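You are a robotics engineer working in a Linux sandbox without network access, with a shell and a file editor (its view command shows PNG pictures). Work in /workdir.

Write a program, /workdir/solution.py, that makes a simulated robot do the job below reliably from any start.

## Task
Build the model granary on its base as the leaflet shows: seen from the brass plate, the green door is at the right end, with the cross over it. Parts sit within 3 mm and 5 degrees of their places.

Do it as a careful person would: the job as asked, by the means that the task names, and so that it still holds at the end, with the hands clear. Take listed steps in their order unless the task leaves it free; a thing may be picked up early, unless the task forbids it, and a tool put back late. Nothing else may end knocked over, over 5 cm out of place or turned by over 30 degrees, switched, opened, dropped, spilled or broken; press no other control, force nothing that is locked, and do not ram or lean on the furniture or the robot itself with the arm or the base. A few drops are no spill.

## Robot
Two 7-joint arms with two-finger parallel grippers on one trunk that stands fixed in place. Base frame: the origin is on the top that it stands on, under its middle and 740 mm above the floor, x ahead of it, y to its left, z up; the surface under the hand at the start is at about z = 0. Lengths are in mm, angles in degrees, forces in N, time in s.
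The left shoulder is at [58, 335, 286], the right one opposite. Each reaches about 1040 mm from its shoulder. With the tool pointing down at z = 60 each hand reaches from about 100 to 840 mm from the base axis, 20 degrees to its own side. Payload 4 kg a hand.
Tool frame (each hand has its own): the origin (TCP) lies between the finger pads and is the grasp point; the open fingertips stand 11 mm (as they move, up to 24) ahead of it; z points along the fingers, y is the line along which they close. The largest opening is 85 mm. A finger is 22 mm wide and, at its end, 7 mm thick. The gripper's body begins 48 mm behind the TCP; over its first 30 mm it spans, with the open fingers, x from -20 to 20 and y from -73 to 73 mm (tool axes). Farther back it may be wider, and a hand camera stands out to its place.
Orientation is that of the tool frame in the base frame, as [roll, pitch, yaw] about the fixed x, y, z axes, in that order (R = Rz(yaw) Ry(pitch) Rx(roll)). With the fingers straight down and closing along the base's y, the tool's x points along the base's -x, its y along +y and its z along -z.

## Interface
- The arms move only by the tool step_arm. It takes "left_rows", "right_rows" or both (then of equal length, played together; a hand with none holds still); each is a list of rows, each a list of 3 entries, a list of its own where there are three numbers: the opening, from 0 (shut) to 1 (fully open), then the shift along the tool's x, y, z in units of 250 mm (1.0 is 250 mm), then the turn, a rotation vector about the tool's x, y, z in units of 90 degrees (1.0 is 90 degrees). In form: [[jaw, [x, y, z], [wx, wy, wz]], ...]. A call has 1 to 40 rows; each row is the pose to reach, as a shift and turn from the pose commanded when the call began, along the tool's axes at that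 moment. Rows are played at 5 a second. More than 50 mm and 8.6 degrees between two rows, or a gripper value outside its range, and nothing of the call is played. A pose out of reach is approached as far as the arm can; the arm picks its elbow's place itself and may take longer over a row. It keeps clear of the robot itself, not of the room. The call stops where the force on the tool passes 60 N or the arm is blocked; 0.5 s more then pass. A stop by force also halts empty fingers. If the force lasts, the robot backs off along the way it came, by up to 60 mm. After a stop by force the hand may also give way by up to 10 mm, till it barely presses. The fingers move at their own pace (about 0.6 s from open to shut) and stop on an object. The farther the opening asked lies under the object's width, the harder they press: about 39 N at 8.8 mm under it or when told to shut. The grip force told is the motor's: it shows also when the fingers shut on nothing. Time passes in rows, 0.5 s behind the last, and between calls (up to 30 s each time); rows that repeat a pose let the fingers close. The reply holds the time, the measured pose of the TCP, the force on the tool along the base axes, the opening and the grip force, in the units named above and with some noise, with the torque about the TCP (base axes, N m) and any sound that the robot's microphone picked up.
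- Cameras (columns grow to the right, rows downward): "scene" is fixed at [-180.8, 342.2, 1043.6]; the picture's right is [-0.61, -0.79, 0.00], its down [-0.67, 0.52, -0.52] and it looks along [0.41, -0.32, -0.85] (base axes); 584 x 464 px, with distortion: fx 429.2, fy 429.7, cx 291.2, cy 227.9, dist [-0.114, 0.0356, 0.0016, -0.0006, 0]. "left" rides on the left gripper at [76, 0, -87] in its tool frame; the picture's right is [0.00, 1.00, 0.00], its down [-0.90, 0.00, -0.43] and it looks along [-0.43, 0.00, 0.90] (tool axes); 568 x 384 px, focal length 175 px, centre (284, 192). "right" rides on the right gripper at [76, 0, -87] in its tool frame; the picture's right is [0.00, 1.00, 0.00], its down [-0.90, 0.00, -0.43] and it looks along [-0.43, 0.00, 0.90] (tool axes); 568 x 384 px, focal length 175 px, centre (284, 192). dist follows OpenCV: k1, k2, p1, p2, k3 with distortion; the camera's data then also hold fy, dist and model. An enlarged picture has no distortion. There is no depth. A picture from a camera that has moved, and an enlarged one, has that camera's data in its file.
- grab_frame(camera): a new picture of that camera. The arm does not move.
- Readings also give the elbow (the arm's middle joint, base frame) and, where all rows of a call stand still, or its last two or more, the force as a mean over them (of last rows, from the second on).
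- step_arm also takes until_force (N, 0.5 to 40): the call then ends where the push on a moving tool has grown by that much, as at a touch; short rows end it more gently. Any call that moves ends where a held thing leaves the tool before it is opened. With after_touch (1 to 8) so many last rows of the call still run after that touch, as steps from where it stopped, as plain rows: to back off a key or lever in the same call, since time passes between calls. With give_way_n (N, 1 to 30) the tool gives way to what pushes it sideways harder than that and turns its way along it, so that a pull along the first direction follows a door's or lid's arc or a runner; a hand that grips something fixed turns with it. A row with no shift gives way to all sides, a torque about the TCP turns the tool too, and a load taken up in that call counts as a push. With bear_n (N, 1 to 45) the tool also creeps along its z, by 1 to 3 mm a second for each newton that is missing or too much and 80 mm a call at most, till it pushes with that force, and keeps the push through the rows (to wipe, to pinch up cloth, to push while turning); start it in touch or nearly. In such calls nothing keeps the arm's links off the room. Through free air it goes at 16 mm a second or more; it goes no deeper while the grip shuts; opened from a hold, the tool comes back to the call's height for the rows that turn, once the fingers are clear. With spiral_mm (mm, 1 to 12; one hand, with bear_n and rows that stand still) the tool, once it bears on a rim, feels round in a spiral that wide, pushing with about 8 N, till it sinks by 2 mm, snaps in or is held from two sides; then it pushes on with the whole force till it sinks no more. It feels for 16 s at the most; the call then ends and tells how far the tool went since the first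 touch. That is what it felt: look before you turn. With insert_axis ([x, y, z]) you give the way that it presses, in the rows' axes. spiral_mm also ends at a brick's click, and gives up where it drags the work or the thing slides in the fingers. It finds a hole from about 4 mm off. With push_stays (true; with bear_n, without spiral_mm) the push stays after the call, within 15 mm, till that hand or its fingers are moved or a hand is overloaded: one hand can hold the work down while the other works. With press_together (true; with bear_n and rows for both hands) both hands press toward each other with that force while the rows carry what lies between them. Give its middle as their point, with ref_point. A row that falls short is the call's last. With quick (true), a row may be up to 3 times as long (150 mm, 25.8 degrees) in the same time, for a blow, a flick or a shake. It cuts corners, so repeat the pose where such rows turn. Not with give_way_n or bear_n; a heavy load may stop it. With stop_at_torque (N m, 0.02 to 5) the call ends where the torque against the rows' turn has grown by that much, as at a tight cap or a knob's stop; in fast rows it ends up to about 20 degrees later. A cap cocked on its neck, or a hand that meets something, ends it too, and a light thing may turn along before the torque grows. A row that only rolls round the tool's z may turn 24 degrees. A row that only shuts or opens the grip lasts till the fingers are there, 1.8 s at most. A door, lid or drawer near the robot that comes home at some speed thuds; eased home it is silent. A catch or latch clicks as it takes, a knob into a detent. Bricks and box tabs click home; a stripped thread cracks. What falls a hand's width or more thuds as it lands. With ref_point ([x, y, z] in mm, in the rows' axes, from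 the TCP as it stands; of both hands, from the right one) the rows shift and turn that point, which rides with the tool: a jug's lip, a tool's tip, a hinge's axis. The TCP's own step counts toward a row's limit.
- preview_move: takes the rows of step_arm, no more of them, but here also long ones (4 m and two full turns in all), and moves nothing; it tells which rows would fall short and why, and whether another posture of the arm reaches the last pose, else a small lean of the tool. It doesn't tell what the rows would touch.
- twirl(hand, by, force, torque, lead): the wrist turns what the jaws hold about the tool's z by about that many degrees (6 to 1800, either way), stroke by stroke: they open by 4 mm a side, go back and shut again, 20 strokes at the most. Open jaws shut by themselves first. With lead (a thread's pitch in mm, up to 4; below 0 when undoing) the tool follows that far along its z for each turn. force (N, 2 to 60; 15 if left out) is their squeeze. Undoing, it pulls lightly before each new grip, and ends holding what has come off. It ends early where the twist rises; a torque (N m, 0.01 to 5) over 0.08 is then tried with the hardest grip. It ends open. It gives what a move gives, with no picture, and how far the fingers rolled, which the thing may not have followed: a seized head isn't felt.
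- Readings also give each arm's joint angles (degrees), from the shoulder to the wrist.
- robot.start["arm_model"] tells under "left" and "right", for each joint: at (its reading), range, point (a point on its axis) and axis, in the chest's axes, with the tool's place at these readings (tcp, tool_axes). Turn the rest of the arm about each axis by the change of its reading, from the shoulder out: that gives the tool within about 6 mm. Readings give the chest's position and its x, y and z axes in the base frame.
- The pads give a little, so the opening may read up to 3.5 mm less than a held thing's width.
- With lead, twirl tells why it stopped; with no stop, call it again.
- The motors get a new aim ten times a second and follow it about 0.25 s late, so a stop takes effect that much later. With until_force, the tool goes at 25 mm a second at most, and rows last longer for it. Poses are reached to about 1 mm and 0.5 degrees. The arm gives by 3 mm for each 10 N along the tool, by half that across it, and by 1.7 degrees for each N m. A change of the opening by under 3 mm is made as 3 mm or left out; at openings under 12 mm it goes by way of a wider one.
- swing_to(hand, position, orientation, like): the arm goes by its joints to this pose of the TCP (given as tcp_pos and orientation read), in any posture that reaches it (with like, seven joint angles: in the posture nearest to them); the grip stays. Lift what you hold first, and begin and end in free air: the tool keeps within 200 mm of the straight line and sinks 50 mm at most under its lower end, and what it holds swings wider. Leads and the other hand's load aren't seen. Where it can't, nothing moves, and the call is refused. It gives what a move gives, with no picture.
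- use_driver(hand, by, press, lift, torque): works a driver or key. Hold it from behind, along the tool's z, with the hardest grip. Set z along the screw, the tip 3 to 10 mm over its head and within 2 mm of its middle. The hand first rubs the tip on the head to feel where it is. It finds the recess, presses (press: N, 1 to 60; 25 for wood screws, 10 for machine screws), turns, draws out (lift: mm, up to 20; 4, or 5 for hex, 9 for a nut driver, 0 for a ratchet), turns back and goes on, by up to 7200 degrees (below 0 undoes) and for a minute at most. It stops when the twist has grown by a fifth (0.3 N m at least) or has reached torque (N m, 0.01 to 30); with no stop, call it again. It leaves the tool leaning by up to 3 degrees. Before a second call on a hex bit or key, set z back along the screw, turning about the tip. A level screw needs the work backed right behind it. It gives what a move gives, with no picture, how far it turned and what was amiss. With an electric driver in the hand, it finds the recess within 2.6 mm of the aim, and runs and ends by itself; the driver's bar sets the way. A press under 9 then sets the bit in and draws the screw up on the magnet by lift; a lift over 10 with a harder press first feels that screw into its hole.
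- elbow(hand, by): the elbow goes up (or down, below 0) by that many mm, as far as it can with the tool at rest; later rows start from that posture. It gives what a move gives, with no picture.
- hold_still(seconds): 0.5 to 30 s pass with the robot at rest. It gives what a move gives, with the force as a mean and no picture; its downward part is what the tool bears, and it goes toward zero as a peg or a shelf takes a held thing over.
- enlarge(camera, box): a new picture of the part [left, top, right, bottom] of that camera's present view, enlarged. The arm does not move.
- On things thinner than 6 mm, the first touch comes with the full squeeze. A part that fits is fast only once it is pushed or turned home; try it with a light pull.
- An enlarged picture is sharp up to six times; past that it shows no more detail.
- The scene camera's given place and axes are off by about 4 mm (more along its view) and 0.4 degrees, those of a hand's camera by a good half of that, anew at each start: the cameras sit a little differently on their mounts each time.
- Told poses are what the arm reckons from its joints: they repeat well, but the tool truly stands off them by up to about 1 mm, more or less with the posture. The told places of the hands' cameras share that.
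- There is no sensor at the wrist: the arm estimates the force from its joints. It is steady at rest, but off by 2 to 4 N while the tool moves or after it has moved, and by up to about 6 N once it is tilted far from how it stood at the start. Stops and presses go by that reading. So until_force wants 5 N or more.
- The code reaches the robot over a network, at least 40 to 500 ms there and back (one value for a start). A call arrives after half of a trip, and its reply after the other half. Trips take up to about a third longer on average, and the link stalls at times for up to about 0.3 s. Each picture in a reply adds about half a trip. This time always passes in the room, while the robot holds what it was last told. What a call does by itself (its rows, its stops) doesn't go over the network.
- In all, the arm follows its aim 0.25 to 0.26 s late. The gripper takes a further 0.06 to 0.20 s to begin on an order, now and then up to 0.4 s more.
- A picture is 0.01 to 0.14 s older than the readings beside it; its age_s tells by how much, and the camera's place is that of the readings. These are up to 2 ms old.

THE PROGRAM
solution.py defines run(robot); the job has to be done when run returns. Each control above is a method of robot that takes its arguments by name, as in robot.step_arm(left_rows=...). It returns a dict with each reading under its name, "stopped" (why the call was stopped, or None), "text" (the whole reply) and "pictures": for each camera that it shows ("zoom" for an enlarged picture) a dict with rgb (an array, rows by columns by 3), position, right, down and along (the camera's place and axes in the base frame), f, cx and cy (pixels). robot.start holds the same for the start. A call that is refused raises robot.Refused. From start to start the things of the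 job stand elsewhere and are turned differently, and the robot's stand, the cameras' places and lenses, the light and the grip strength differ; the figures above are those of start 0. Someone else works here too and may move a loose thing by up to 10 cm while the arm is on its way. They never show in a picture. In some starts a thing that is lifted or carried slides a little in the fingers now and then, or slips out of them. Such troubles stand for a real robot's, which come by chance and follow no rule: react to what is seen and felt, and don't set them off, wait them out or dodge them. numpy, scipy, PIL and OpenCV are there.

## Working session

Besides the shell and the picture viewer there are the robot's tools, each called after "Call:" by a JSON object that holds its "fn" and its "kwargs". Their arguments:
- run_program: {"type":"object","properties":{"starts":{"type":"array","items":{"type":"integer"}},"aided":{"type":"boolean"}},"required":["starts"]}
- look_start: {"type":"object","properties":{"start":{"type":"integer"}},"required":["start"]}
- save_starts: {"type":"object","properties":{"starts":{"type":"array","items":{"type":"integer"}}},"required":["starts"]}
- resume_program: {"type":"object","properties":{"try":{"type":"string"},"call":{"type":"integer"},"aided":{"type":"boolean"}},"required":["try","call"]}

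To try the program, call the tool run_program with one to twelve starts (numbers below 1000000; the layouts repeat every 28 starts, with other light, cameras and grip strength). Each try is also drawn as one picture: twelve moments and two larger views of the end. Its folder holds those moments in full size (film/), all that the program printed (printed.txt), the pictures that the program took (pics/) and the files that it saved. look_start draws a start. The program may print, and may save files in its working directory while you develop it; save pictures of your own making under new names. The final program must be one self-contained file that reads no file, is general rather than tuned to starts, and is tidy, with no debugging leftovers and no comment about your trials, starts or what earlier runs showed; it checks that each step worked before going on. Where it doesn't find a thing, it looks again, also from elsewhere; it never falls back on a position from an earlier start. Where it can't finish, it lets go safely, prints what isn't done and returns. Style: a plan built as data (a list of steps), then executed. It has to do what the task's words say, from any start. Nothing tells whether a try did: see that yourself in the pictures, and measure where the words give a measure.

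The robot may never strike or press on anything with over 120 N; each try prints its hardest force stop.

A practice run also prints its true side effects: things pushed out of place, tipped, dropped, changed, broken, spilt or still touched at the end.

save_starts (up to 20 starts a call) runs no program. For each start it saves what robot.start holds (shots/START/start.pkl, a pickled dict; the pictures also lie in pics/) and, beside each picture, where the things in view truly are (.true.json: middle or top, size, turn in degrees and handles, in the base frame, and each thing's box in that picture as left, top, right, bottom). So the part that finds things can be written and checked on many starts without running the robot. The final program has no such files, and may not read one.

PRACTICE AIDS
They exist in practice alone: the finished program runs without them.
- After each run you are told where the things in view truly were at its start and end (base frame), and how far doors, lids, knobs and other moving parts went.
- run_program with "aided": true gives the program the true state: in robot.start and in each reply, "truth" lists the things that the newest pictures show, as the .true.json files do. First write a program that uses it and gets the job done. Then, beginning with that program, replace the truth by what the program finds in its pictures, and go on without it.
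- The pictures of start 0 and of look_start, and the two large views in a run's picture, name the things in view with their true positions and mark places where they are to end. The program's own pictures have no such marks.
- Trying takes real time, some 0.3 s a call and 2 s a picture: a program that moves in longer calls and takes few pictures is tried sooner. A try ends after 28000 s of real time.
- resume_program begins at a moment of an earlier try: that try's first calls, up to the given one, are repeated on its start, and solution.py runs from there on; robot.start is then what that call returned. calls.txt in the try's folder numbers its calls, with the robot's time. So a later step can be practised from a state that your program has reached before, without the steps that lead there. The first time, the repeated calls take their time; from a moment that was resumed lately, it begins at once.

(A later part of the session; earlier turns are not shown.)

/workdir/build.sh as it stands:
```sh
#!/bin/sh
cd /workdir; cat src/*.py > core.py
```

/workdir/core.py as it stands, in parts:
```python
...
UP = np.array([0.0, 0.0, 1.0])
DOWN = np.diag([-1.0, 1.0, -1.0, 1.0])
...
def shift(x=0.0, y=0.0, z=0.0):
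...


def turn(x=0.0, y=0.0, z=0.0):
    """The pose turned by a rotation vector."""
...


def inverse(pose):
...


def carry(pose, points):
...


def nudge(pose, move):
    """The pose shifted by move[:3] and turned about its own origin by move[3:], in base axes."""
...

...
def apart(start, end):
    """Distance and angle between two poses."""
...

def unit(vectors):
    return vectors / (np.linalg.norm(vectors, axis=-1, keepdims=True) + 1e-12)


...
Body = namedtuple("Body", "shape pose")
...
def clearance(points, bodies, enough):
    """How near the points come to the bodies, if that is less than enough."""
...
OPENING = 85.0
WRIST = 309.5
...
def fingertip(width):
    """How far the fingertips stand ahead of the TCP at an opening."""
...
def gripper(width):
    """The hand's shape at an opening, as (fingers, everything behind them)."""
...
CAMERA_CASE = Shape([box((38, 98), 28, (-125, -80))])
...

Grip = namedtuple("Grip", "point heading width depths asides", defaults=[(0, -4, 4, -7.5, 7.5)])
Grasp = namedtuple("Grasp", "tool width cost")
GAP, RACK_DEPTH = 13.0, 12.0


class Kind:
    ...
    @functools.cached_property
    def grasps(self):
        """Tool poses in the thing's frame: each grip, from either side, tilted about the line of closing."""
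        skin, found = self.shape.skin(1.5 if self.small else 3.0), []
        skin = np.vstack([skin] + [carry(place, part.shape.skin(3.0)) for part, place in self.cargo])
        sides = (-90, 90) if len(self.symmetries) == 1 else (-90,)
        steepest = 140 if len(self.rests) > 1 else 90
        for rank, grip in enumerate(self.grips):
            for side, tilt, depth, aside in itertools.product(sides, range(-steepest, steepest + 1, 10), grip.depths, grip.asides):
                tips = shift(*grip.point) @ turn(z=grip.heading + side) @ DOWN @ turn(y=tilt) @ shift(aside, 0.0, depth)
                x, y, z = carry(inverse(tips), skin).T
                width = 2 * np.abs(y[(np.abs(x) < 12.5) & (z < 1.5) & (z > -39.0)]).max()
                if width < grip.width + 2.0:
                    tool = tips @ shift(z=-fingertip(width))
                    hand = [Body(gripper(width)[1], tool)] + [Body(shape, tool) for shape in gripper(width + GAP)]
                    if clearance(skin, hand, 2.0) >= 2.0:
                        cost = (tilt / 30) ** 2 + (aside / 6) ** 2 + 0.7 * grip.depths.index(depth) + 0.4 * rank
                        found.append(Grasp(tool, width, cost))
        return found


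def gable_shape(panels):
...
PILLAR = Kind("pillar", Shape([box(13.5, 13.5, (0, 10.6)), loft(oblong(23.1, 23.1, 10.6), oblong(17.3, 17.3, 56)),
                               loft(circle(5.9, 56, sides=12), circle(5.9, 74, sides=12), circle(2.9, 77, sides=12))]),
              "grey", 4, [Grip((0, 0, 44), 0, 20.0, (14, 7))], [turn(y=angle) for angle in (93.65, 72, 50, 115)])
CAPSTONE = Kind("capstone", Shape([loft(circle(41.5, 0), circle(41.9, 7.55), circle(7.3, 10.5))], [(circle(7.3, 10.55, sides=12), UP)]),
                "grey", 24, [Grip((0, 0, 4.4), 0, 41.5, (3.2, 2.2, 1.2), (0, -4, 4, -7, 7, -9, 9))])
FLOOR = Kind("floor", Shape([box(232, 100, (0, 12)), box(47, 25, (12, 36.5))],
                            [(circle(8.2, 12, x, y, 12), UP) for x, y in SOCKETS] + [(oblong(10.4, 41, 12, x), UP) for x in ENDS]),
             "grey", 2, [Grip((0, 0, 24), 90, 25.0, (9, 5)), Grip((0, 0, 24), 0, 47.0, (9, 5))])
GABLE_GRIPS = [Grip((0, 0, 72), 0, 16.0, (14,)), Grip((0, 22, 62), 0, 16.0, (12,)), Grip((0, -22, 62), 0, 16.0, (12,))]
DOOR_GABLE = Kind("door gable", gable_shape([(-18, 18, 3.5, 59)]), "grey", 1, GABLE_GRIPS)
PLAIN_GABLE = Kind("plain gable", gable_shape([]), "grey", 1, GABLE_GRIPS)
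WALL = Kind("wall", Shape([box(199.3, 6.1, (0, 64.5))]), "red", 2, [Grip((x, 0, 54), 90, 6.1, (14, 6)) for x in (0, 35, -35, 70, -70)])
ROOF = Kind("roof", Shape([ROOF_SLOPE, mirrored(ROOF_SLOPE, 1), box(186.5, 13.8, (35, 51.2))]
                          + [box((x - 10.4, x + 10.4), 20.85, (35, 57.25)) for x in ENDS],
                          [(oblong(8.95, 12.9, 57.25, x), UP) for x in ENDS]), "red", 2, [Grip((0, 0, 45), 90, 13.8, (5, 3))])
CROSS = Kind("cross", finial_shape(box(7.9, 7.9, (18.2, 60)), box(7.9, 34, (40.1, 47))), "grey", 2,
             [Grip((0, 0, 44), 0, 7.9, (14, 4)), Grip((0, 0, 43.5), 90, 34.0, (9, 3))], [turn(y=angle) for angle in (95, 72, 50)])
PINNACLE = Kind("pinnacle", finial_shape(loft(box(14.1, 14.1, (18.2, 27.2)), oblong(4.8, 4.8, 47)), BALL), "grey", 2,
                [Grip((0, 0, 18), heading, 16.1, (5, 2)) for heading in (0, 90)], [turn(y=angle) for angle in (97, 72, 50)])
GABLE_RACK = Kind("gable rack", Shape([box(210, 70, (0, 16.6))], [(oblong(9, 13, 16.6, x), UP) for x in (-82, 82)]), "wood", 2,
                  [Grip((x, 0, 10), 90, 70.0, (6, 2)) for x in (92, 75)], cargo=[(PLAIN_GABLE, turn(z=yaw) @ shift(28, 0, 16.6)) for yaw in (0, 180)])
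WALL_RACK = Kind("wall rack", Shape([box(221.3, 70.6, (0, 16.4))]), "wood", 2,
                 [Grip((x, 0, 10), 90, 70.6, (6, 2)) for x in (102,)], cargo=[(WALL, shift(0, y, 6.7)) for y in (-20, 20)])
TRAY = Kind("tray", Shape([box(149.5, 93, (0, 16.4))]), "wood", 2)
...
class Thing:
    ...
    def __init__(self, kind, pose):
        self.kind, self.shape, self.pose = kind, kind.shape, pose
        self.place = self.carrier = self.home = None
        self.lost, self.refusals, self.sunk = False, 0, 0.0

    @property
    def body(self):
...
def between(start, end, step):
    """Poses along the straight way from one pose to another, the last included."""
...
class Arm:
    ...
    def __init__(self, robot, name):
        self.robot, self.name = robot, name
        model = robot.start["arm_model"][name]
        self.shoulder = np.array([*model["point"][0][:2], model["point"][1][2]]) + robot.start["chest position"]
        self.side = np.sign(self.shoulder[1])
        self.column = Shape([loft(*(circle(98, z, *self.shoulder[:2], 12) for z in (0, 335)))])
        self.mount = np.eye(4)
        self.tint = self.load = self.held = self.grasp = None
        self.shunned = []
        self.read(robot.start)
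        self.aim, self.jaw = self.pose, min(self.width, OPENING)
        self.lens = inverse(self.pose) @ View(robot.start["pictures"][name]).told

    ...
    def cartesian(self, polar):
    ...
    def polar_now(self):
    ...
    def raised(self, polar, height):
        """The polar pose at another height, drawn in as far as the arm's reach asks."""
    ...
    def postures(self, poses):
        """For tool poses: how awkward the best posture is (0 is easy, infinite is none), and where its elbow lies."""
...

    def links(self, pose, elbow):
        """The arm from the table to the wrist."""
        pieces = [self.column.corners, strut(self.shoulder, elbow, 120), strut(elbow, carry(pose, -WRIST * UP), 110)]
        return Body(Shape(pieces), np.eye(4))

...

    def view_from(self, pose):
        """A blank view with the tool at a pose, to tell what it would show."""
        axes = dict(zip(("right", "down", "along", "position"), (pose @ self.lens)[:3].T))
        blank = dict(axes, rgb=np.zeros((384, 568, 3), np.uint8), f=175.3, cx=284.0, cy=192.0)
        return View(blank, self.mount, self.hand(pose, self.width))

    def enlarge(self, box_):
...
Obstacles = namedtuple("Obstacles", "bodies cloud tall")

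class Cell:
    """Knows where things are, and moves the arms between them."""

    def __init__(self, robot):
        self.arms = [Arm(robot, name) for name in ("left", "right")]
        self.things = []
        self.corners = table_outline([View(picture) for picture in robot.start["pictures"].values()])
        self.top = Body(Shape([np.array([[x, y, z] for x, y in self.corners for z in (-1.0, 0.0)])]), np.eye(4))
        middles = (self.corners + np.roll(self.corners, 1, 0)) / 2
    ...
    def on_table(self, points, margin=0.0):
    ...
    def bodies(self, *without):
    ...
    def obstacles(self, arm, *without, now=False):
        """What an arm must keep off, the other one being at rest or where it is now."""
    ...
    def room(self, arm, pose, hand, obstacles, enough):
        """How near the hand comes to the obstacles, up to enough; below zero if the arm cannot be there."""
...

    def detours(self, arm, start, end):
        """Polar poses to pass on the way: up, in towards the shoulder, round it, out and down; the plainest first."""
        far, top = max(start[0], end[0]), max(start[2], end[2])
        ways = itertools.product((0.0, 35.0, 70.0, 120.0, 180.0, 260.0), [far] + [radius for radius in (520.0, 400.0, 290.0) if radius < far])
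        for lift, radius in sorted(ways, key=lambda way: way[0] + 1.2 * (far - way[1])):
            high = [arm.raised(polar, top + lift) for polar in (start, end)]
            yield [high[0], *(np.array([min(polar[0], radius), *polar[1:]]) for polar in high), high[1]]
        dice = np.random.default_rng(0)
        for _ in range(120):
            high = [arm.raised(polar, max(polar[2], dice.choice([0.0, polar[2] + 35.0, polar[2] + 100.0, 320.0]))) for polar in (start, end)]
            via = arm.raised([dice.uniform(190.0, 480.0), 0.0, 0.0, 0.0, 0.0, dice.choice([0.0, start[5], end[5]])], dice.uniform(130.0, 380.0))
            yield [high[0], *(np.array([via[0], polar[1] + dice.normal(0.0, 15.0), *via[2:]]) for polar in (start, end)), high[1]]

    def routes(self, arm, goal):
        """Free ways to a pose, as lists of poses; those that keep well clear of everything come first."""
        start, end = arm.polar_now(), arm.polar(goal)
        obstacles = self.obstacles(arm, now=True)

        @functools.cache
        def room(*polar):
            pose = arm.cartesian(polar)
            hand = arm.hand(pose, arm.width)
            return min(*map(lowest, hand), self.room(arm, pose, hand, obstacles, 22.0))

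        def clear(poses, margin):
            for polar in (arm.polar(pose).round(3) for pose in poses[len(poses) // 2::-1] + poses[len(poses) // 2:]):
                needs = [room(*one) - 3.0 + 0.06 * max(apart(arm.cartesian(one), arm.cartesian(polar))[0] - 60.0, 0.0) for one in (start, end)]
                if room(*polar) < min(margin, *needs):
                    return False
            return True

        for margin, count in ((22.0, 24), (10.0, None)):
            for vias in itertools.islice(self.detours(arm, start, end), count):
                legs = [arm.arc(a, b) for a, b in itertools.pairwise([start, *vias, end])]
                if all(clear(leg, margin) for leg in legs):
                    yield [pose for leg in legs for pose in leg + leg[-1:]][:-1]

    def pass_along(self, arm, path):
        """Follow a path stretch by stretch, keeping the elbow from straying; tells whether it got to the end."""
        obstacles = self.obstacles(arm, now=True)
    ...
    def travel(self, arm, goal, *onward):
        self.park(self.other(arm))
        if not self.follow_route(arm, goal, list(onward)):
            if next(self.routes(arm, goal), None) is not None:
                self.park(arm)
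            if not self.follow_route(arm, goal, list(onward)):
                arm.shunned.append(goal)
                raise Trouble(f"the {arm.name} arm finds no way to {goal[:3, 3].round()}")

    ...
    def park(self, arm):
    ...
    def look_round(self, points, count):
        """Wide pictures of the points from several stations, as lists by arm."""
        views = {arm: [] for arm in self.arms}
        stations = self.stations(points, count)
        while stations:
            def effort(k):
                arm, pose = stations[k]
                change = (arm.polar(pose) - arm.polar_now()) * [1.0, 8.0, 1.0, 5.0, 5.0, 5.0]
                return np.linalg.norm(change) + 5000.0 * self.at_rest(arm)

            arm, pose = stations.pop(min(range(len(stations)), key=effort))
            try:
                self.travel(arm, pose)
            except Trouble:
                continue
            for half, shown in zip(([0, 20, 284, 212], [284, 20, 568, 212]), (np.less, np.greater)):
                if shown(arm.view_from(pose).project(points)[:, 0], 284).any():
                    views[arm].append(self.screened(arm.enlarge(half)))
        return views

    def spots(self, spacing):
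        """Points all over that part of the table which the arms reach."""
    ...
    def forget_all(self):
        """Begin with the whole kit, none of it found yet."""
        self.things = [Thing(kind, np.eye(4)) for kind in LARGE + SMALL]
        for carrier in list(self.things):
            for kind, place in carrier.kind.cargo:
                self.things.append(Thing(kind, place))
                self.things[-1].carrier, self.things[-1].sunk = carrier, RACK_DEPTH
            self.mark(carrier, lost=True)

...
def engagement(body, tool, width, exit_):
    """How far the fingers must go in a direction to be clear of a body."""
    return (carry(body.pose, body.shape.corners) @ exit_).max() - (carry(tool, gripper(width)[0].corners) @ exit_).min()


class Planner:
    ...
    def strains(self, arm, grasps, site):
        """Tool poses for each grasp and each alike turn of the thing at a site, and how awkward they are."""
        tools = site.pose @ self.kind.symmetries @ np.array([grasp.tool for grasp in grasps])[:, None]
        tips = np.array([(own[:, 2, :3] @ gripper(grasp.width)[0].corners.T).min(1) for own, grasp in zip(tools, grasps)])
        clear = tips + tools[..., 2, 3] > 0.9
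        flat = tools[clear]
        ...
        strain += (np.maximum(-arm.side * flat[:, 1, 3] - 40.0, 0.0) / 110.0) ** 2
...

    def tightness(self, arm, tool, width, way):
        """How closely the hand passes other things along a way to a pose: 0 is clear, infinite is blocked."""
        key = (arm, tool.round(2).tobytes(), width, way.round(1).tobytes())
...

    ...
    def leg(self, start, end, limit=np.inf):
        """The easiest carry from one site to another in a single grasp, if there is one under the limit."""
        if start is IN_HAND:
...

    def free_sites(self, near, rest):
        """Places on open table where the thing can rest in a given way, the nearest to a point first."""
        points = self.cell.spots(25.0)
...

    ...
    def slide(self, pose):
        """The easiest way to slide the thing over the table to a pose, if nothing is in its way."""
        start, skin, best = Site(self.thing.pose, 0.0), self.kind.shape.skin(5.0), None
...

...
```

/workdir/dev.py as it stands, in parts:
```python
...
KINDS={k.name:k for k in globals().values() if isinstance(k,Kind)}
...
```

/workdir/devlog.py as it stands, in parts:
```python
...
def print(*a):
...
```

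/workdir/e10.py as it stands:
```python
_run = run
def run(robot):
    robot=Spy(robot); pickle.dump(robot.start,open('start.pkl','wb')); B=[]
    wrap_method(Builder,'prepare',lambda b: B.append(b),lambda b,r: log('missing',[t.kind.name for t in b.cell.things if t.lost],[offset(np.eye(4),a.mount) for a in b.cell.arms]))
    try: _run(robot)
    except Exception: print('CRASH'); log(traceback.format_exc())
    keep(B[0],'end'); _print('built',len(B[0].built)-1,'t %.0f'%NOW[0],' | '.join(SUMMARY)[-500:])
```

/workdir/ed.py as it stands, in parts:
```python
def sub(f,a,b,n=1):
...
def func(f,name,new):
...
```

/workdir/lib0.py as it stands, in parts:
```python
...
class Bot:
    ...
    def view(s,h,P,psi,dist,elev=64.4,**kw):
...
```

```bash
cd /workdir; tar czf bak/022.tgz src devlog.py e10.py; cat > /tmp/e1.py <<'E'
import sys; sys.path.insert(0,'/workdir')
from ed import *
sub('c','''Grip = namedtuple("Grip", "point heading width depths asides", defaults=[(0, -4, 4, -7.5, 7.5)])
Grasp = namedtuple("Grasp", "tool width cost")
GAP, RACK_DEPTH = 13.0, 12.0
''','''# Fingers that close along one of a thing's axes, their tips so deep past a point of it and so far to the side.
Grip = namedtuple("Grip", "point axis width depths cost asides", defaults=[0.0, (0, -4, 4, -7.5, 7.5)])
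Grasp = namedtuple("Grasp", "tool width cost")
CLOSING = {"x": turn(z=-90) @ DOWN, "y": DOWN, "z": turn(x=90) @ DOWN}
GAP = 13.0
''')
func('c','grasps','''
    def grasps(self):
        """Tool poses in the thing's frame: each grip, from either side, tilted about the line of closing."""
        skin, found = self.shape.skin(1.5 if self.small else 3.0), []
        skin = np.vstack([skin] + [carry(place, part.shape.skin(3.0)) for part, place in self.cargo])
        for grip in self.grips:
            sides = (0, 180) if len(self.symmetries) == 1 or grip.axis == "z" else (0,)
            for side, tilt, depth, aside in itertools.product(sides, range(-170, 181, 10), grip.depths, grip.asides):
                tips = shift(*grip.point) @ CLOSING[grip.axis] @ turn(z=side) @ turn(y=tilt) @ shift(aside, 0.0, depth)
                x, y, z = carry(inverse(tips), skin).T
                width = 2 * np.abs(y[(np.abs(x) < 12.5) & (z < 1.5) & (z > -39.0) & (np.abs(y) < grip.width / 2 + GAP)]).max()
                if width < grip.width + 2.0:
                    tool = tips @ shift(z=-fingertip(width))
                    hand = [Body(gripper(width)[1], tool)] + [Body(shape, tool) for shape in (*gripper(width + GAP), CAMERA_CASE)]
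                    if clearance(skin, hand, 1.5) >= 1.5:
                        found.append(Grasp(tool, width, grip.cost + (aside / 6) ** 2 + 0.7 * grip.depths.index(depth)))
        return found
''')
sub('c','''"grey", 4, [Grip((0, 0, 44), 0, 20.0, (14, 7))], [turn(y=angle) for angle in (93.65, 72, 50, 115)])''',
 '''"grey", 4, [Grip((0, 0, 44), "x", 20.0, (14, 7)), Grip((0, 0, 24), "x", 22.0, (7,), 4.0, (0,))],
              [turn(y=angle) for angle in (93.65, 72, 50, 115)])''')
sub('c','''[Grip((0, 0, 4.4), 0, 41.5, (3.2, 2.2, 1.2), (0, -4, 4, -7, 7, -9, 9))])''','''[Grip((0, 0, 4.4), "x", 41.5, (3.2, 2.2, 1.2), 0.0, (0, -4, 4, -7, 7, -9, 9))], [turn(y=170.3)])''')
sub('c','''[Grip((0, 0, 24), 90, 25.0, (9, 5)), Grip((0, 0, 24), 0, 47.0, (9, 5))])''','''[Grip((0, 0, 24), "y", 25.0, (9, 5)), Grip((0, 0, 24), "x", 47.0, (9, 5), 0.4), Grip((0, 40, 6), "z", 12.0, (8,), 9.0, (0,))])''')
sub('c','''GABLE_GRIPS = [Grip((0, 0, 72), 0, 16.0, (14,)), Grip((0, 22, 62), 0, 16.0, (12,)), Grip((0, -22, 62), 0, 16.0, (12,))]''',
'''GABLE_GRIPS = [Grip((0, 0, 72), "x", 16.0, (14,)), Grip((0, 0, -6), "y", 40.0, (4, 2), 2.0, (0, -4, 4, -7, 7, -9, 9)),
               *(Grip((0, y, z), "x", 16.0, (12,), cost, (0,)) for y in (-22, 22) for z, cost in ((62, 0.6), (30, 2.0)))]''')
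sub('c','''"red", 2, [Grip((x, 0, 54), 90, 6.1, (14, 6)) for x in (0, 35, -35, 70, -70)])''','''"red", 2,
            [*(Grip((x, 0, 54), "y", 6.1, (14, 6), (x / 50) ** 2, (0,)) for x in (0, 35, -35, 70, -70, 88, -88)),
             *(Grip((x, 0, 32.25), "z", 64.5, (2, 1), 1.0, (0, -4, 4)) for x in (0, 45, 85))])''')
sub('c','''[Grip((0, 0, 45), 90, 13.8, (5, 3))])''','''[Grip((0, 0, 45), "y", 13.8, (5, 3))])''')
sub('c','''[Grip((0, 0, 44), 0, 7.9, (14, 4)), Grip((0, 0, 43.5), 90, 34.0, (9, 3))], [turn''','''[Grip((0, 0, 44), "x", 7.9, (14, 4)), Grip((0, 0, 43.5), "y", 34.0, (9, 3), 0.4), Grip((0, 0, 14), "y", 16.1, (5, 2), 2.0)],
             [turn''')
sub('c','''[Grip((0, 0, 18), heading, 16.1, (5, 2)) for heading in (0, 90)]''','''[Grip((0, 0, 18), axis, 16.1, (5, 2)) for axis in "xy"]''')
sub('c','''[Grip((x, 0, 10), 90, 70.0, (6, 2)) for x in (92, 75)]''','''[Grip((x, 0, 10), "y", 70.0, (6, 2)) for x in (92, 75)]''')
sub('c','''[Grip((x, 0, 10), 90, 70.6, (6, 2)) for x in (102,)]''','''[Grip((x, 20, 60), "y", 6.1, (16,), 0.0, (0,)) for x in (-70, -35, 0, 35, 70)]''')
sub('c','''        self.place = self.carrier = self.home = None
        self.lost, self.refusals, self.sunk = False, 0, 0.0
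''','''        self.place = self.carrier = None
        self.lost, self.refusals = False, 0
''')
sub('h','''self.things[-1].carrier, self.things[-1].sunk = carrier, RACK_DEPTH''','''self.things[-1].carrier = carrier''')
E
python /tmp/e1.py; sh build.sh; cat > t37.py <<'E'
from dev import *
import time,collections
for k in KINDS.values():
    t=time.time(); G=k.grasps; print(k.name,len(G),'%.1fs'%(time.time()-t),dict(collections.Counter(round(g.width) for g in G)))
E
python t37.py
```

```text
base 0 0.1s {}
pillar 284 0.2s {22: 34, 21: 119, 20: 92, 19: 4, 23: 35}
capstone 756 0.2s {42: 756}
floor 151 0.2s {25: 59, 47: 76, 12: 16}
door gable 278 0.4s {16: 128, 40: 150}
plain gable 278 0.4s {16: 128, 40: 150}
wall 1025 0.7s {6: 149, 65: 263, 64: 613}
roof 71 0.3s {14: 57, 15: 14}
cross 906 0.2s {8: 258, 34: 360, 16: 288}
pinnacle 720 0.1s {16: 720}
gable rack 430 0.6s {70: 430}
wall rack 25 0.2s {6: 25}
tray 0 0.0s {}
leaflet 0 0.2s {}
```

```bash
cd /workdir; python - <<'E'
from ed import *
sub('c','[turn(y=170.3)]','[turn(y=180)]')
E
cat > src/i_plan.py <<'E'
# ---------------------------------------------------------------- choosing arm and grasp

# A pose for a thing, how far it must rise to be free there, and by how much the closing fingers may turn it.
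Site = namedtuple("Site", "pose rise twists", defaults=[(0.0,)])

# One arm's grasp of a thing at a site: the tool's pose, and the direction in which the hand comes and goes.
Hold = namedtuple("Hold", "cost arm grasp tool exit")

# A carry in one grasp.  It ends at a site, or in the air with the other hand's hold.
Leg = namedtuple("Leg", "cost pick put site taker", defaults=[None])

IN_HAND = None
HOVER = 22.0
HARDEST = 60.0
SLIDE_SHIFT, SLIDE_TURN = 38.0, 24.0


def engagement(body, tool, width, exit_):
    """How far the fingers must go in a direction to be clear of a body."""
    return (carry(body.pose, body.shape.corners) @ exit_).max() - (carry(tool, gripper(width)[0].corners) @ exit_).min()


def closing_hand(tool, width):
    """The room that a hand takes up while it closes on something."""
    return [Body(shape, tool) for shape in (*gripper(width + GAP), gripper(width)[0])]


def hands_clear(tools, widths):
    """Whether two hands keep clear of each other."""
    hands = [closing_hand(tool, width) + [Body(CAMERA_CASE, tool)] for tool, width in zip(tools, widths)]
    return all(clearance(carry(pose, shape.skin(12.0 if shape.radius > 100 else 4.0)), other, 9.0) >= 9.0
               for one, other in (hands, hands[::-1]) for shape, pose in one)


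@functools.cache
def air_poses():
    """Poses of all sorts in the room between the arms."""
    dice = np.random.default_rng(0)
    poses = np.tile(np.eye(4), (1500, 1, 1))
    poses[:, :3, :3] = Rotation.from_quat(dice.normal(size=(1500, 4))).as_matrix()
    poses[:, :3, 3] = dice.uniform((280, -130, 150), (620, 130, 340), (1500, 3))
    return poses


class Planner:
    """Finds the easiest way to bring one thing to a site, among the other things but those gone and with some bodies added."""

    def __init__(self, cell, thing, gone=(), added=()):
        self.cell, self.thing, self.kind = cell, thing, thing.kind
        self.obstacles = {arm: cell.obstacles(arm, thing, *cell.riders(thing), *gone, added=added) for arm in cell.arms}
        self.bodies = cell.bodies(thing, *cell.riders(thing), *gone) + list(added)
        self.known = {}

    @functools.cached_property
    def start(self):
        """The site where the thing is now."""
        if any(arm.load is self.thing for arm in self.cell.arms):
            return IN_HAND
        skin = carry(self.thing.pose, self.kind.shape.skin(3.0))
        rise = next((rise for rise in range(0, 80, 2) if clearance(skin + rise * UP, self.bodies, 0.0) > -1.5), 80)
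        twists = (0.0, -15.0, 15.0) if self.kind in (PILLAR, PINNACLE) and upright(self.thing.pose) and not rise else (0.0,)
        return Site(self.thing.pose, rise + 2.0 * (rise > 0), twists)

    def elbow_room(self, points):
        """How far the points are, seen from above, from anything that stands on the table."""
        cloud = np.vstack([obstacles.cloud for obstacles in self.obstacles.values()])
        return cKDTree(cloud[cloud[:, 2] < 130.0, :2]).query(points[:, :2])[0]

    def strains(self, arm, grasps, site):
        """Tool poses for each grasp and each alike turn of the thing at a site, and how awkward they are."""
        turns = np.vstack([self.kind.symmetries @ turn(z=twist) for twist in site.twists])
        tools = site.pose @ turns @ np.array([grasp.tool for grasp in grasps])[:, None]
        tips = np.array([(own[:, 2, :3] @ gripper(grasp.width)[0].corners.T).min(1) for own, grasp in zip(tools, grasps)])
        clear = (tips + tools[..., 2, 3] > 0.9) & (tools[..., 2, 2] < 0.3)
        flat = tools[clear]
        strains = np.full(clear.shape, np.inf)
        strains[clear] = arm.strain(flat, shift(z=site.rise + HOVER) @ flat) + (np.arccos(np.clip(-flat[:, 2, 2], -1, 1)) / 0.74) ** 2
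        return tools, strains + np.repeat(np.abs(site.twists) / 1.5, len(self.kind.symmetries))

    def tightness(self, arm, tool, width, way):
        """How closely the hand passes other things along a way to a pose: 0 is clear, infinite is blocked."""
        key = (arm, tool.round(2).tobytes(), width, way.round(1).tobytes())
        if key not in self.known:
            least = 7.0
            for share in (0.0, 0.2, 0.6, 1.0):
                pose = shift(*share * way) @ tool
                if least >= 1.5:
                    least = self.cell.room(arm, pose, closing_hand(pose, width), self.obstacles[arm], least)
            self.known[key] = ((7.0 - least) / 2.5) ** 2 if least >= 1.5 else np.inf
        return self.known[key]

    def hold(self, arm, grasp, site, tools, strains, limit=HARDEST):
        """The best hold that one grasp leaves at a site; the hand comes from above, or else along its fingers."""
        best = None
        for k in np.argsort(strains):
            exits = [(UP, 0.0), (-tools[k, :3, 2], 3.0)] if site.rise == 0.0 and -0.98 < tools[k, 2, 2] < -0.3 else [(UP, 0.0)]
            for exit_, extra in exits:
                if strains[k] + extra < limit:
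                    length = max(site.rise, engagement(Body(self.kind.shape, site.pose), tools[k], grasp.width, exit_)) + HOVER
                    cost = strains[k] + extra + self.tightness(arm, tools[k], grasp.width, length * exit_)
                    if cost < limit:
                        best, limit = Hold(cost, arm, grasp, tools[k], exit_), cost
        return best

    def holds(self, site):
        """Holds of the thing at a site, or in free air if that has no pose: the easiest first, and no two much alike."""
        if site is IN_HAND:
            return [Hold(0.0, arm, arm.grasp._replace(tool=inverse(arm.held)), None, None) for arm in self.cell.arms if arm.load]
        grasps, found = self.kind.grasps, []
        costs = np.array([grasp.cost for grasp in grasps])
        traits = np.array([grasp.tool[:3] * [2.0, 0.0, 2.0, 0.07] for grasp in grasps])
        for arm in self.cell.arms:
            tools, strains = (None, np.zeros((len(grasps), 1))) if site.pose is None else self.strains(arm, grasps, site)
            bounds = costs + strains.min(1)
            while bounds.min() < HARDEST:
                k = bounds.argmin()
                hold = Hold(0.0, arm, grasps[k], None, None) if tools is None else self.hold(arm, grasps[k], site, tools[k], strains[k])
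                bounds[k] = np.inf
                if hold:
                    found.append(hold._replace(cost=hold.cost + costs[k]))
                    bounds[np.linalg.norm(traits - traits[k], axis=(1, 2)) < 0.9] = np.inf
        return sorted(found, key=lambda hold: hold.cost)

    def leg(self, start, end, limit=HARDEST):
        """The easiest carry from one site to another in a single grasp, if there is one under the limit."""
        if start is IN_HAND:
            pick, = self.holds(IN_HAND)
            (tools,), (strains,) = self.strains(pick.arm, [pick.grasp], end)
            put = self.hold(pick.arm, pick.grasp, end, tools, strains, limit)
            return put and Leg(put.cost, pick, put, end)
        grasps, options, best = self.kind.grasps, [], None
        for arm in self.cell.arms:
            (picks, pick_strains), (puts, put_strains) = (self.strains(arm, grasps, site) for site in (start, end))
            for k, grasp in enumerate(grasps):
                bound = grasp.cost + pick_strains[k].min() + put_strains[k].min()
                options.append((bound, arm, grasp, (picks[k], pick_strains[k]), (puts[k], put_strains[k])))
        for bound, arm, grasp, picking, putting in sorted(options, key=lambda option: option[0]):
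            if bound >= limit:
                break
            pick = self.hold(arm, grasp, start, *picking, limit - grasp.cost - putting[1].min())
            put = pick and self.hold(arm, grasp, end, *putting, limit - grasp.cost - pick.cost)
            if put:
                limit = grasp.cost + pick.cost + put.cost
                best = Leg(limit, pick, put, end)
        return best

    def effort(self, site):
        """How hard it is to take hold of the thing at a site."""
        leg = self.leg(site, site)
        return leg.cost / 2 if leg else np.inf

    def free_sites(self, near, rest):
        """Places on open table where the thing can rest in a given way, the nearest to a point first."""
        points = self.cell.spots(25.0)
        points = points[np.argsort(np.linalg.norm(points - near, axis=1))]
        corners = carry(rest, self.kind.shape.corners)
        middle = (corners.min(0) + corners.max(0)) / 2 * [1, 1, 0]
        span = np.abs(corners - middle)[:, :2].max() + 35.0
        points = points[self.cell.on_table(points, span) & (self.elbow_room(points) > span)]
        yaws = np.arange(0.0, 360.0 / len(self.kind.symmetries), 30.0) if abs(rest[2, 2]) > 0.99 else np.arange(0.0, 360.0, 45.0)
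        while len(points):
            yield from (Site(shift(*points[0]) @ turn(z=yaw) @ shift(*-middle) @ rest, 0.0) for yaw in yaws)
            points = points[np.linalg.norm(points - points[0], axis=1) > 70.0]

    def aside(self):
        """An easy carry to the open table, where the thing stands upright if it can."""
        if not self.holds(self.start):
            return None
        for limit, rest in itertools.product((10.0, HARDEST), self.kind.rests):
            for site in itertools.islice(self.free_sites(self.thing.pose[:3, 3], rest), 80):
                leg = self.leg(self.start, site, limit)
                if leg:
                    return leg
        return None

    def by_table(self, end, limit):
        """The first leg of the easiest way under the limit that sets the thing down and goes on in a new grasp."""
        near, best = (self.thing.pose[:3, 3] + end.pose[:3, 3]) / 2, None
        for rest in self.kind.rests[:1 if self.thing.pose[2, 2] > 0.9 else 2]:
            for site in itertools.islice(self.free_sites(near, rest), 60):
                onward = limit > 0.0 and self.leg(end, site, limit)
                first = onward and self.leg(self.start, site, limit - onward.cost)
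                if first:
                    best, limit = first, first.cost + onward.cost - 0.5
        return best

    def meeting(self, giver, taker):
        """The leg that brings the thing in one hold to where the other hand can take it in another, if there is one."""
        holds, poses = (giver, taker), air_poses() @ shift(*-self.kind.shape.centre)
        for symmetry in self.kind.symmetries if giver.arm is not taker.arm else ():
            tools = giver.grasp.tool, symmetry @ taker.grasp.tool
            if not hands_clear(tools, [hold.grasp.width for hold in holds]):
                continue
            costs = np.maximum(90.0 - self.elbow_room(air_poses()[:, :3, 3]), 0.0) / 40.0 + air_poses()[:, 2, 3] / 200.0
            for hold, tool in zip(holds, tools):
                inward = -hold.arm.side * (poses @ tool @ shift(z=-WRIST))[:, 1, 3]
                costs += hold.arm.strain(poses @ tool, poses @ tool @ shift(z=-80.0)) + (np.maximum(inward + 120.0, 0.0) / 70.0) ** 2
            for k in np.argsort(costs)[:min(30, (costs < 15.0).sum())]:
                put, take = (hold._replace(tool=poses[k] @ tool, exit=-(poses[k] @ tool)[:3, 2]) for hold, tool in zip(holds, tools))
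                if all(self.in_the_open(hold, Body(self.kind.shape, poses[k])) for hold in (put, take)):
                    return Leg(costs[k], giver, put, Site(poses[k], 0.0), take)
        return None

    def in_the_open(self, hold, body):
        return all(self.cell.room(hold.arm, pose, closing_hand(pose, hold.grasp.width) + [body], self.obstacles[hold.arm], 35.0) >= 35.0
                   for pose in (hold.tool, shift(*80.0 * hold.exit - 30.0 * UP) @ hold.tool))

    def by_hand(self, end):
        """The first leg of a way on which the thing passes from hand to hand, once or else twice."""
        firsts, lasts = self.holds(self.start)[:16], self.holds(end)[:24]
        for first, last in sorted(itertools.product(firsts, lasts), key=lambda pair: pair[0].cost + pair[1].cost):
            leg = self.meeting(first, last)
            if leg:
                return leg
        for middle in self.holds(Site(None, 0.0)) if lasts else ():
            leg = next(filter(None, (self.meeting(first, middle) for first in firsts)), None)
            if leg and any(self.meeting(middle, last) for last in lasts):
                return leg
        return None

    def way(self, end):
        """The first leg of the easiest way to a site: straight there, or by a change of grasp."""
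        straight = self.leg(self.start, end)
        if not (straight or self.holds(self.start)):
            return None
        limit = straight.cost - self.kind.regrasp if straight else HARDEST
        return self.kind.small and self.by_table(end, limit) or straight or self.by_hand(end)

    def slide(self, pose):
        """The easiest way to slide the thing over the table to a pose, if nothing is in its way."""
        start, end, skin, best = Site(self.thing.pose, 0.0), Site(pose, 0.0), self.kind.loaded_skin(5.0), None
        gaps = [clearance(carry(one, skin), self.bodies, 8.0) for one in [start.pose] + between(start.pose, pose, 10.0)]
        if min(gaps) < gaps[0] - 1.0 or not self.cell.on_table(carry(pose, skin)).all():
            return None
        for arm in self.cell.arms:
            (picks, pick_strains), (puts, put_strains) = (self.strains(arm, self.kind.grasps, site) for site in (start, end))
            for k, side in np.argwhere(np.isfinite(pick_strains + put_strains)):
                grasp = self.kind.grasps[k]
                limit = (best.cost if best else HARDEST) - grasp.cost
                pick = self.hold(arm, grasp, start, picks[k, [side]], pick_strains[k, [side]], limit)
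                put = pick and self.hold(arm, grasp, end, puts[k, [side]], put_strains[k, [side]], limit - pick.cost)
                if put:
                    best = Leg(grasp.cost + pick.cost + put.cost, pick, put, end)
        return best

    def shunt(self, ahead):
        """A short slide of a rack, well within what leaves it in its place, that makes its parts easiest to take with some bodies added."""
        rack, riders = self.thing, self.cell.riders(self.thing)
        planner = Planner(self.cell, riders[0], [rack, *riders], ahead)
        costs = np.array([grasp.cost for grasp in planner.kind.grasps])

        def sites(pose):
            return [Site(pose @ inverse(rack.pose) @ rider.pose, 12.0) for rider in riders]

        def promise(pose):
            return sum(min((costs + planner.strains(arm, planner.kind.grasps, site)[1].min(1)).min() for arm in self.cell.arms) for site in sites(pose))

        moves = itertools.product((0.5, 1.0), range(0, 360, 30), (-1.0, -0.5, 0.0, 0.5, 1.0))
        poses = [nudge(rack.pose, np.array([*carry(turn(z=heading), [far * SLIDE_SHIFT, 0, 0]), 0, 0, spin * SLIDE_TURN])) for far, heading, spin in moves]
        best, least = None, sum(map(planner.effort, sites(rack.pose))) - 8.0
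        for hope, pose in sorted(((promise(pose), pose) for pose in poses if least > 0.0), key=lambda pair: pair[0]):
            leg = hope < least and self.slide(pose)
            effort = sum(map(planner.effort, sites(pose))) + leg.cost / 10 if leg else np.inf
            if effort < least:
                best, least = leg, effort - 0.3
        return best


E
```

```text
(no output)
```

```bash
cd /workdir; cat > /tmp/e2.py <<'E'
import sys; sys.path.insert(0,'/workdir')
from ed import *
# planner: Hold carries its site
sub('i','''Hold = namedtuple("Hold", "cost arm grasp tool exit")''','''Hold = namedtuple("Hold", "cost arm grasp site tool exit", defaults=[None] * 3)''')
sub('i','''"cost pick put site taker"''','''"cost pick put taker"''')
sub('i','''Hold(cost, arm, grasp, tools[k], exit_), cost''','''Hold(cost, arm, grasp, site, tools[k], exit_), cost''')
sub('i','''arm.grasp._replace(tool=inverse(arm.held)), None, None)''','''arm.grasp._replace(tool=inverse(arm.held)))''')
sub('i','''Hold(0.0, arm, grasps[k], None, None)''','''Hold(0.0, arm, grasps[k])''')
sub('i','''Leg(put.cost, pick, put, end)''','''Leg(put.cost, pick, put)''')
sub('i','''Leg(limit, pick, put, end)''','''Leg(limit, pick, put)''')
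sub('i','''put.cost, pick, put, end)''','''put.cost, pick, put)''')
sub('i','''hold._replace(tool=poses[k] @ tool, exit=-(poses[k] @ tool)[:3, 2]) for hold, tool in zip(holds, tools))''',
'''hold._replace(site=Site(poses[k], 0.0), tool=poses[k] @ tool, exit=-(poses[k] @ tool)[:3, 2])
                             for hold, tool in zip(holds, tools))''')
sub('i','''Leg(costs[k], giver, put, Site(poses[k], 0.0), take)''','''Leg(costs[k], giver, put, take)''')
sub('i','''return self.kind.small and self.by_table(end, limit) or''','''return self.by_table(end, limit) or''')
sub('i','''and upright(self.thing.pose) and''','''and plumb(self.thing.pose) and''')
sub('a','''def unit(vectors):''','''def plumb(pose):
    """Whether a pose's z axis is vertical."""
    return abs(pose[2, 2]) > 0.9995


def unit(vectors):''')
sub('c','''        skin, found = self.shape.skin(1.5 if self.small else 3.0), []
        skin = np.vstack([skin] + [carry(place, part.shape.skin(3.0)) for part, place in self.cargo])
''','''        skin, found = self.loaded_skin(1.5 if self.small else 3.0), []
''')
sub('c','''    @functools.cached_property
    def grasps''','''    def loaded_skin(self, spacing):
        return np.vstack([self.shape.skin(spacing)] + [carry(place, part.shape.skin(spacing)) for part, place in self.cargo])

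    @functools.cached_property
    def grasps''')
sub('c','''gable_shape([(-18, 18, 3.5, 59)]), "grey", 1, GABLE_GRIPS)''','''gable_shape([(-18, 18, 3.5, 59)]), "grey", 1, GABLE_GRIPS, [turn(y=90), turn(y=-90)])''')
sub('c','''gable_shape([]), "grey", 1, GABLE_GRIPS)''','''gable_shape([]), "grey", 1, GABLE_GRIPS, [turn(y=90), turn(y=-90)])''')
sub('c','''for x in (0, 45, 85))])''','''for x in (0, 45, 85))], [turn(x=90)])''')
# arm
sub('f','''        self.shunned = []
''','''        self.shunned, self.waits = [], False
''')
sub('f','''    def links(self, pose, elbow):''','''    def strain(self, poses, hovers):
        """How awkward it is to work at tool poses, coming from others."""
        strain = np.maximum(self.postures(poses)[0], self.postures(hovers)[0])
        strain += (np.maximum(-self.side * poses[:, 1, 3] - 40.0, 0.0) / 110.0) ** 2
        for shunned in self.shunned:
            near = np.linalg.norm(poses[:, :2, 3] - shunned[:2, 3], axis=1) < 70.0
            strain += near * np.where(np.einsum("kij,ij->k", poses[:, :3, :3], shunned[:3, :3]) > 2.9, 30.0, 6.0)
        return strain

    def links(self, pose, elbow):''')
sub('f','''    def view_from(self, pose):''','''    def bodies(self):
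        """The whole arm as it stands."""
        return [self.links(self.pose, self.elbow)] + [Body(shape, self.pose) for shape in (*gripper(self.width), CAMERA_CASE)]

    def view_from(self, pose):''')
func('f','arc','''
    def arc(self, start, end, rate=1.0):
        """Poses from one polar pose to another, so many to a row's length; the last is included."""
        change = end - start
        length = np.linalg.norm([change[0], np.radians(change[1]) * max(start[0], end[0]), change[2]])
        angle = np.linalg.norm(change[3:5]) + abs(change[5] + change[1]) + 0.3 * abs(change[1])
        count = int(np.ceil(rate * max(length / 42.0, angle / 7.5)))
        return [self.cartesian(start + change * k / count) for k in range(1, count + 1)]
''')
# cell
func('h','obstacles','''
    def obstacles(self, arm, *without, now=False, added=()):
        """What an arm must keep off, the other one being at rest or where it is now."""
        other = self.other(arm)
        rest = self.rests[other]
        idle = [other.links(rest, other.postures([rest])[1][0]), Body(gripper(OPENING)[1], rest), Body(CAMERA_CASE, rest)]
        bodies = [*self.bodies(arm.load, *without), *added, *(other.bodies() if now or other.waits else idle), Body(arm.column, np.eye(4))]
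        cloud = np.vstack([carry(pose, shape.skin(5.0 if shape.radius < 160 else 14.0)) for shape, pose in bodies])
        return Obstacles(bodies, cloud[cloud[:, 2] > 1.0], [body for body in bodies[:-1] if body.shape.radius > 160])
''')
func('h','detours','''
    def detours(self, arm, start, end):
        """Polar poses to pass on the way: up, in towards the shoulder, round it, out and down; the plainest first."""
        far, top = max(start[0], end[0]), max(start[2], end[2])
        ways = itertools.product((0.0, 35.0, 70.0, 120.0, 180.0, 260.0), [far] + [radius for radius in (520.0, 400.0, 290.0) if radius < far])
        for lift, radius in sorted(ways, key=lambda way: way[0] + 1.2 * (far - way[1])):
            high = [arm.raised(polar, top + lift) for polar in (start, end)]
            yield [start, high[0], *(np.array([min(polar[0], radius), *polar[1:]]) for polar in high), high[1], end]
''')
func('h','routes','''
    def routes(self, arm, goal):
        """Free ways to a pose, as lists of poses; plain ones that keep well clear of everything come first."""
        start, end = arm.polar_now(), arm.polar(goal)
        obstacles = self.obstacles(arm, now=True)

        @functools.cache
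        def room(*polar):
            pose = arm.cartesian(polar)
            hand = arm.hand(pose, arm.width)
            return min(*map(lowest, hand), self.room(arm, pose, hand, obstacles, 22.0))

        def free(a, b):
            poses = arm.arc(a, b, 1.0 if margin > 20.0 else 2.0)
            for polar in (arm.polar(pose).round(3) for pose in poses[len(poses) // 2::-1] + poses[len(poses) // 2:]):
                needs = [room(*one) - 3.0 + 0.06 * max(apart(arm.cartesian(one), arm.cartesian(polar))[0] - 60.0, 0.0) for one in (start, end)]
                if room(*polar) < min(margin, *needs):
                    return False
            return True

        for margin, plain in ((22.0, True), (12.0, True), (16.0, False), (9.0, False)):
            for vias in self.detours(arm, start, end) if plain else explore(start, end, free):
                if all(itertools.starmap(free, itertools.pairwise(vias))):
                    legs = itertools.starmap(arm.arc, itertools.pairwise(vias))
                    yield [pose for leg in legs for pose in leg + leg[-1:]][:-1]
''')
sub('h','''class Cell:''','''def explore(start, end, free):
    """Chains of polar poses from one to another, found by growing trees of free moves from both until they meet."""
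    dice, scale = np.random.default_rng(0), np.array([1.0, 7.0, 1.0, 5.0, 5.0, 1.5])
    low = np.minimum(np.minimum(start, end) - [30, 25, 0, 15, 15, 30], [220, 180, 400, 0, 0, 0])
    high = np.maximum(np.maximum(start, end) + [30, 25, 60, 15, 15, 30], [450, -180, 380, 0, 0, 0])

    def grow(tree, goal):
        chain = tree[np.linalg.norm(([one[-1] for one in tree] - goal) * scale, axis=1).argmin()]
        for via in np.linspace(chain[-1], goal, 2 + int(np.linalg.norm((goal - chain[-1]) * scale) / 45.0))[1:]:
            if not free(chain[-1], via):
                break
            chain = chain + [via]
            tree.append(chain)
        return chain

    trees = [[start]], [[end]]
    for k in range(400):
        one = grow(trees[k % 2], dice.uniform(low, high))
        other = grow(trees[1 - k % 2], one[-1])
        if np.allclose(one[-1], other[-1]):
            chain, vias = (one + other[::-1])[::(-1) ** k], [start]
            while len(chain) > 1:
                chain = chain[next((far for far in range(len(chain) - 1, 1, -1) if free(chain[0], chain[far])), 1):]
                vias.append(chain[0])
            yield vias
            trees = [[start]], [[end]]


class Cell:''')
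sub('h','''        self.park(self.other(arm))
''','''        if not self.other(arm).waits:
            self.park(self.other(arm))
''')
func('h','screened','''
    def screened(self, arm, view):
        """One arm's view, knowing where both arms may be in its way."""
        view.screens += arm.bodies()[:1] + self.other(arm).bodies()
        return view
''')
sub('h','self.screened(arm.enlarge(half))','self.screened(arm, arm.enlarge(half))')
E
python /tmp/e2.py; grep -n "screened" *.py | grep -v "^core\|^solution" | cut -c1-160
```

```text
dev.py:88:        c.screened(v); W[[a for a in c.arms if a.name==d['hand']][0]].append(v)
mklay.py:15:            W[[a for a in c.arms if a.name==d['hand']][0]].append(c.screened(v))
rs.py:25:            W[arm].append(c.screened(v))
```

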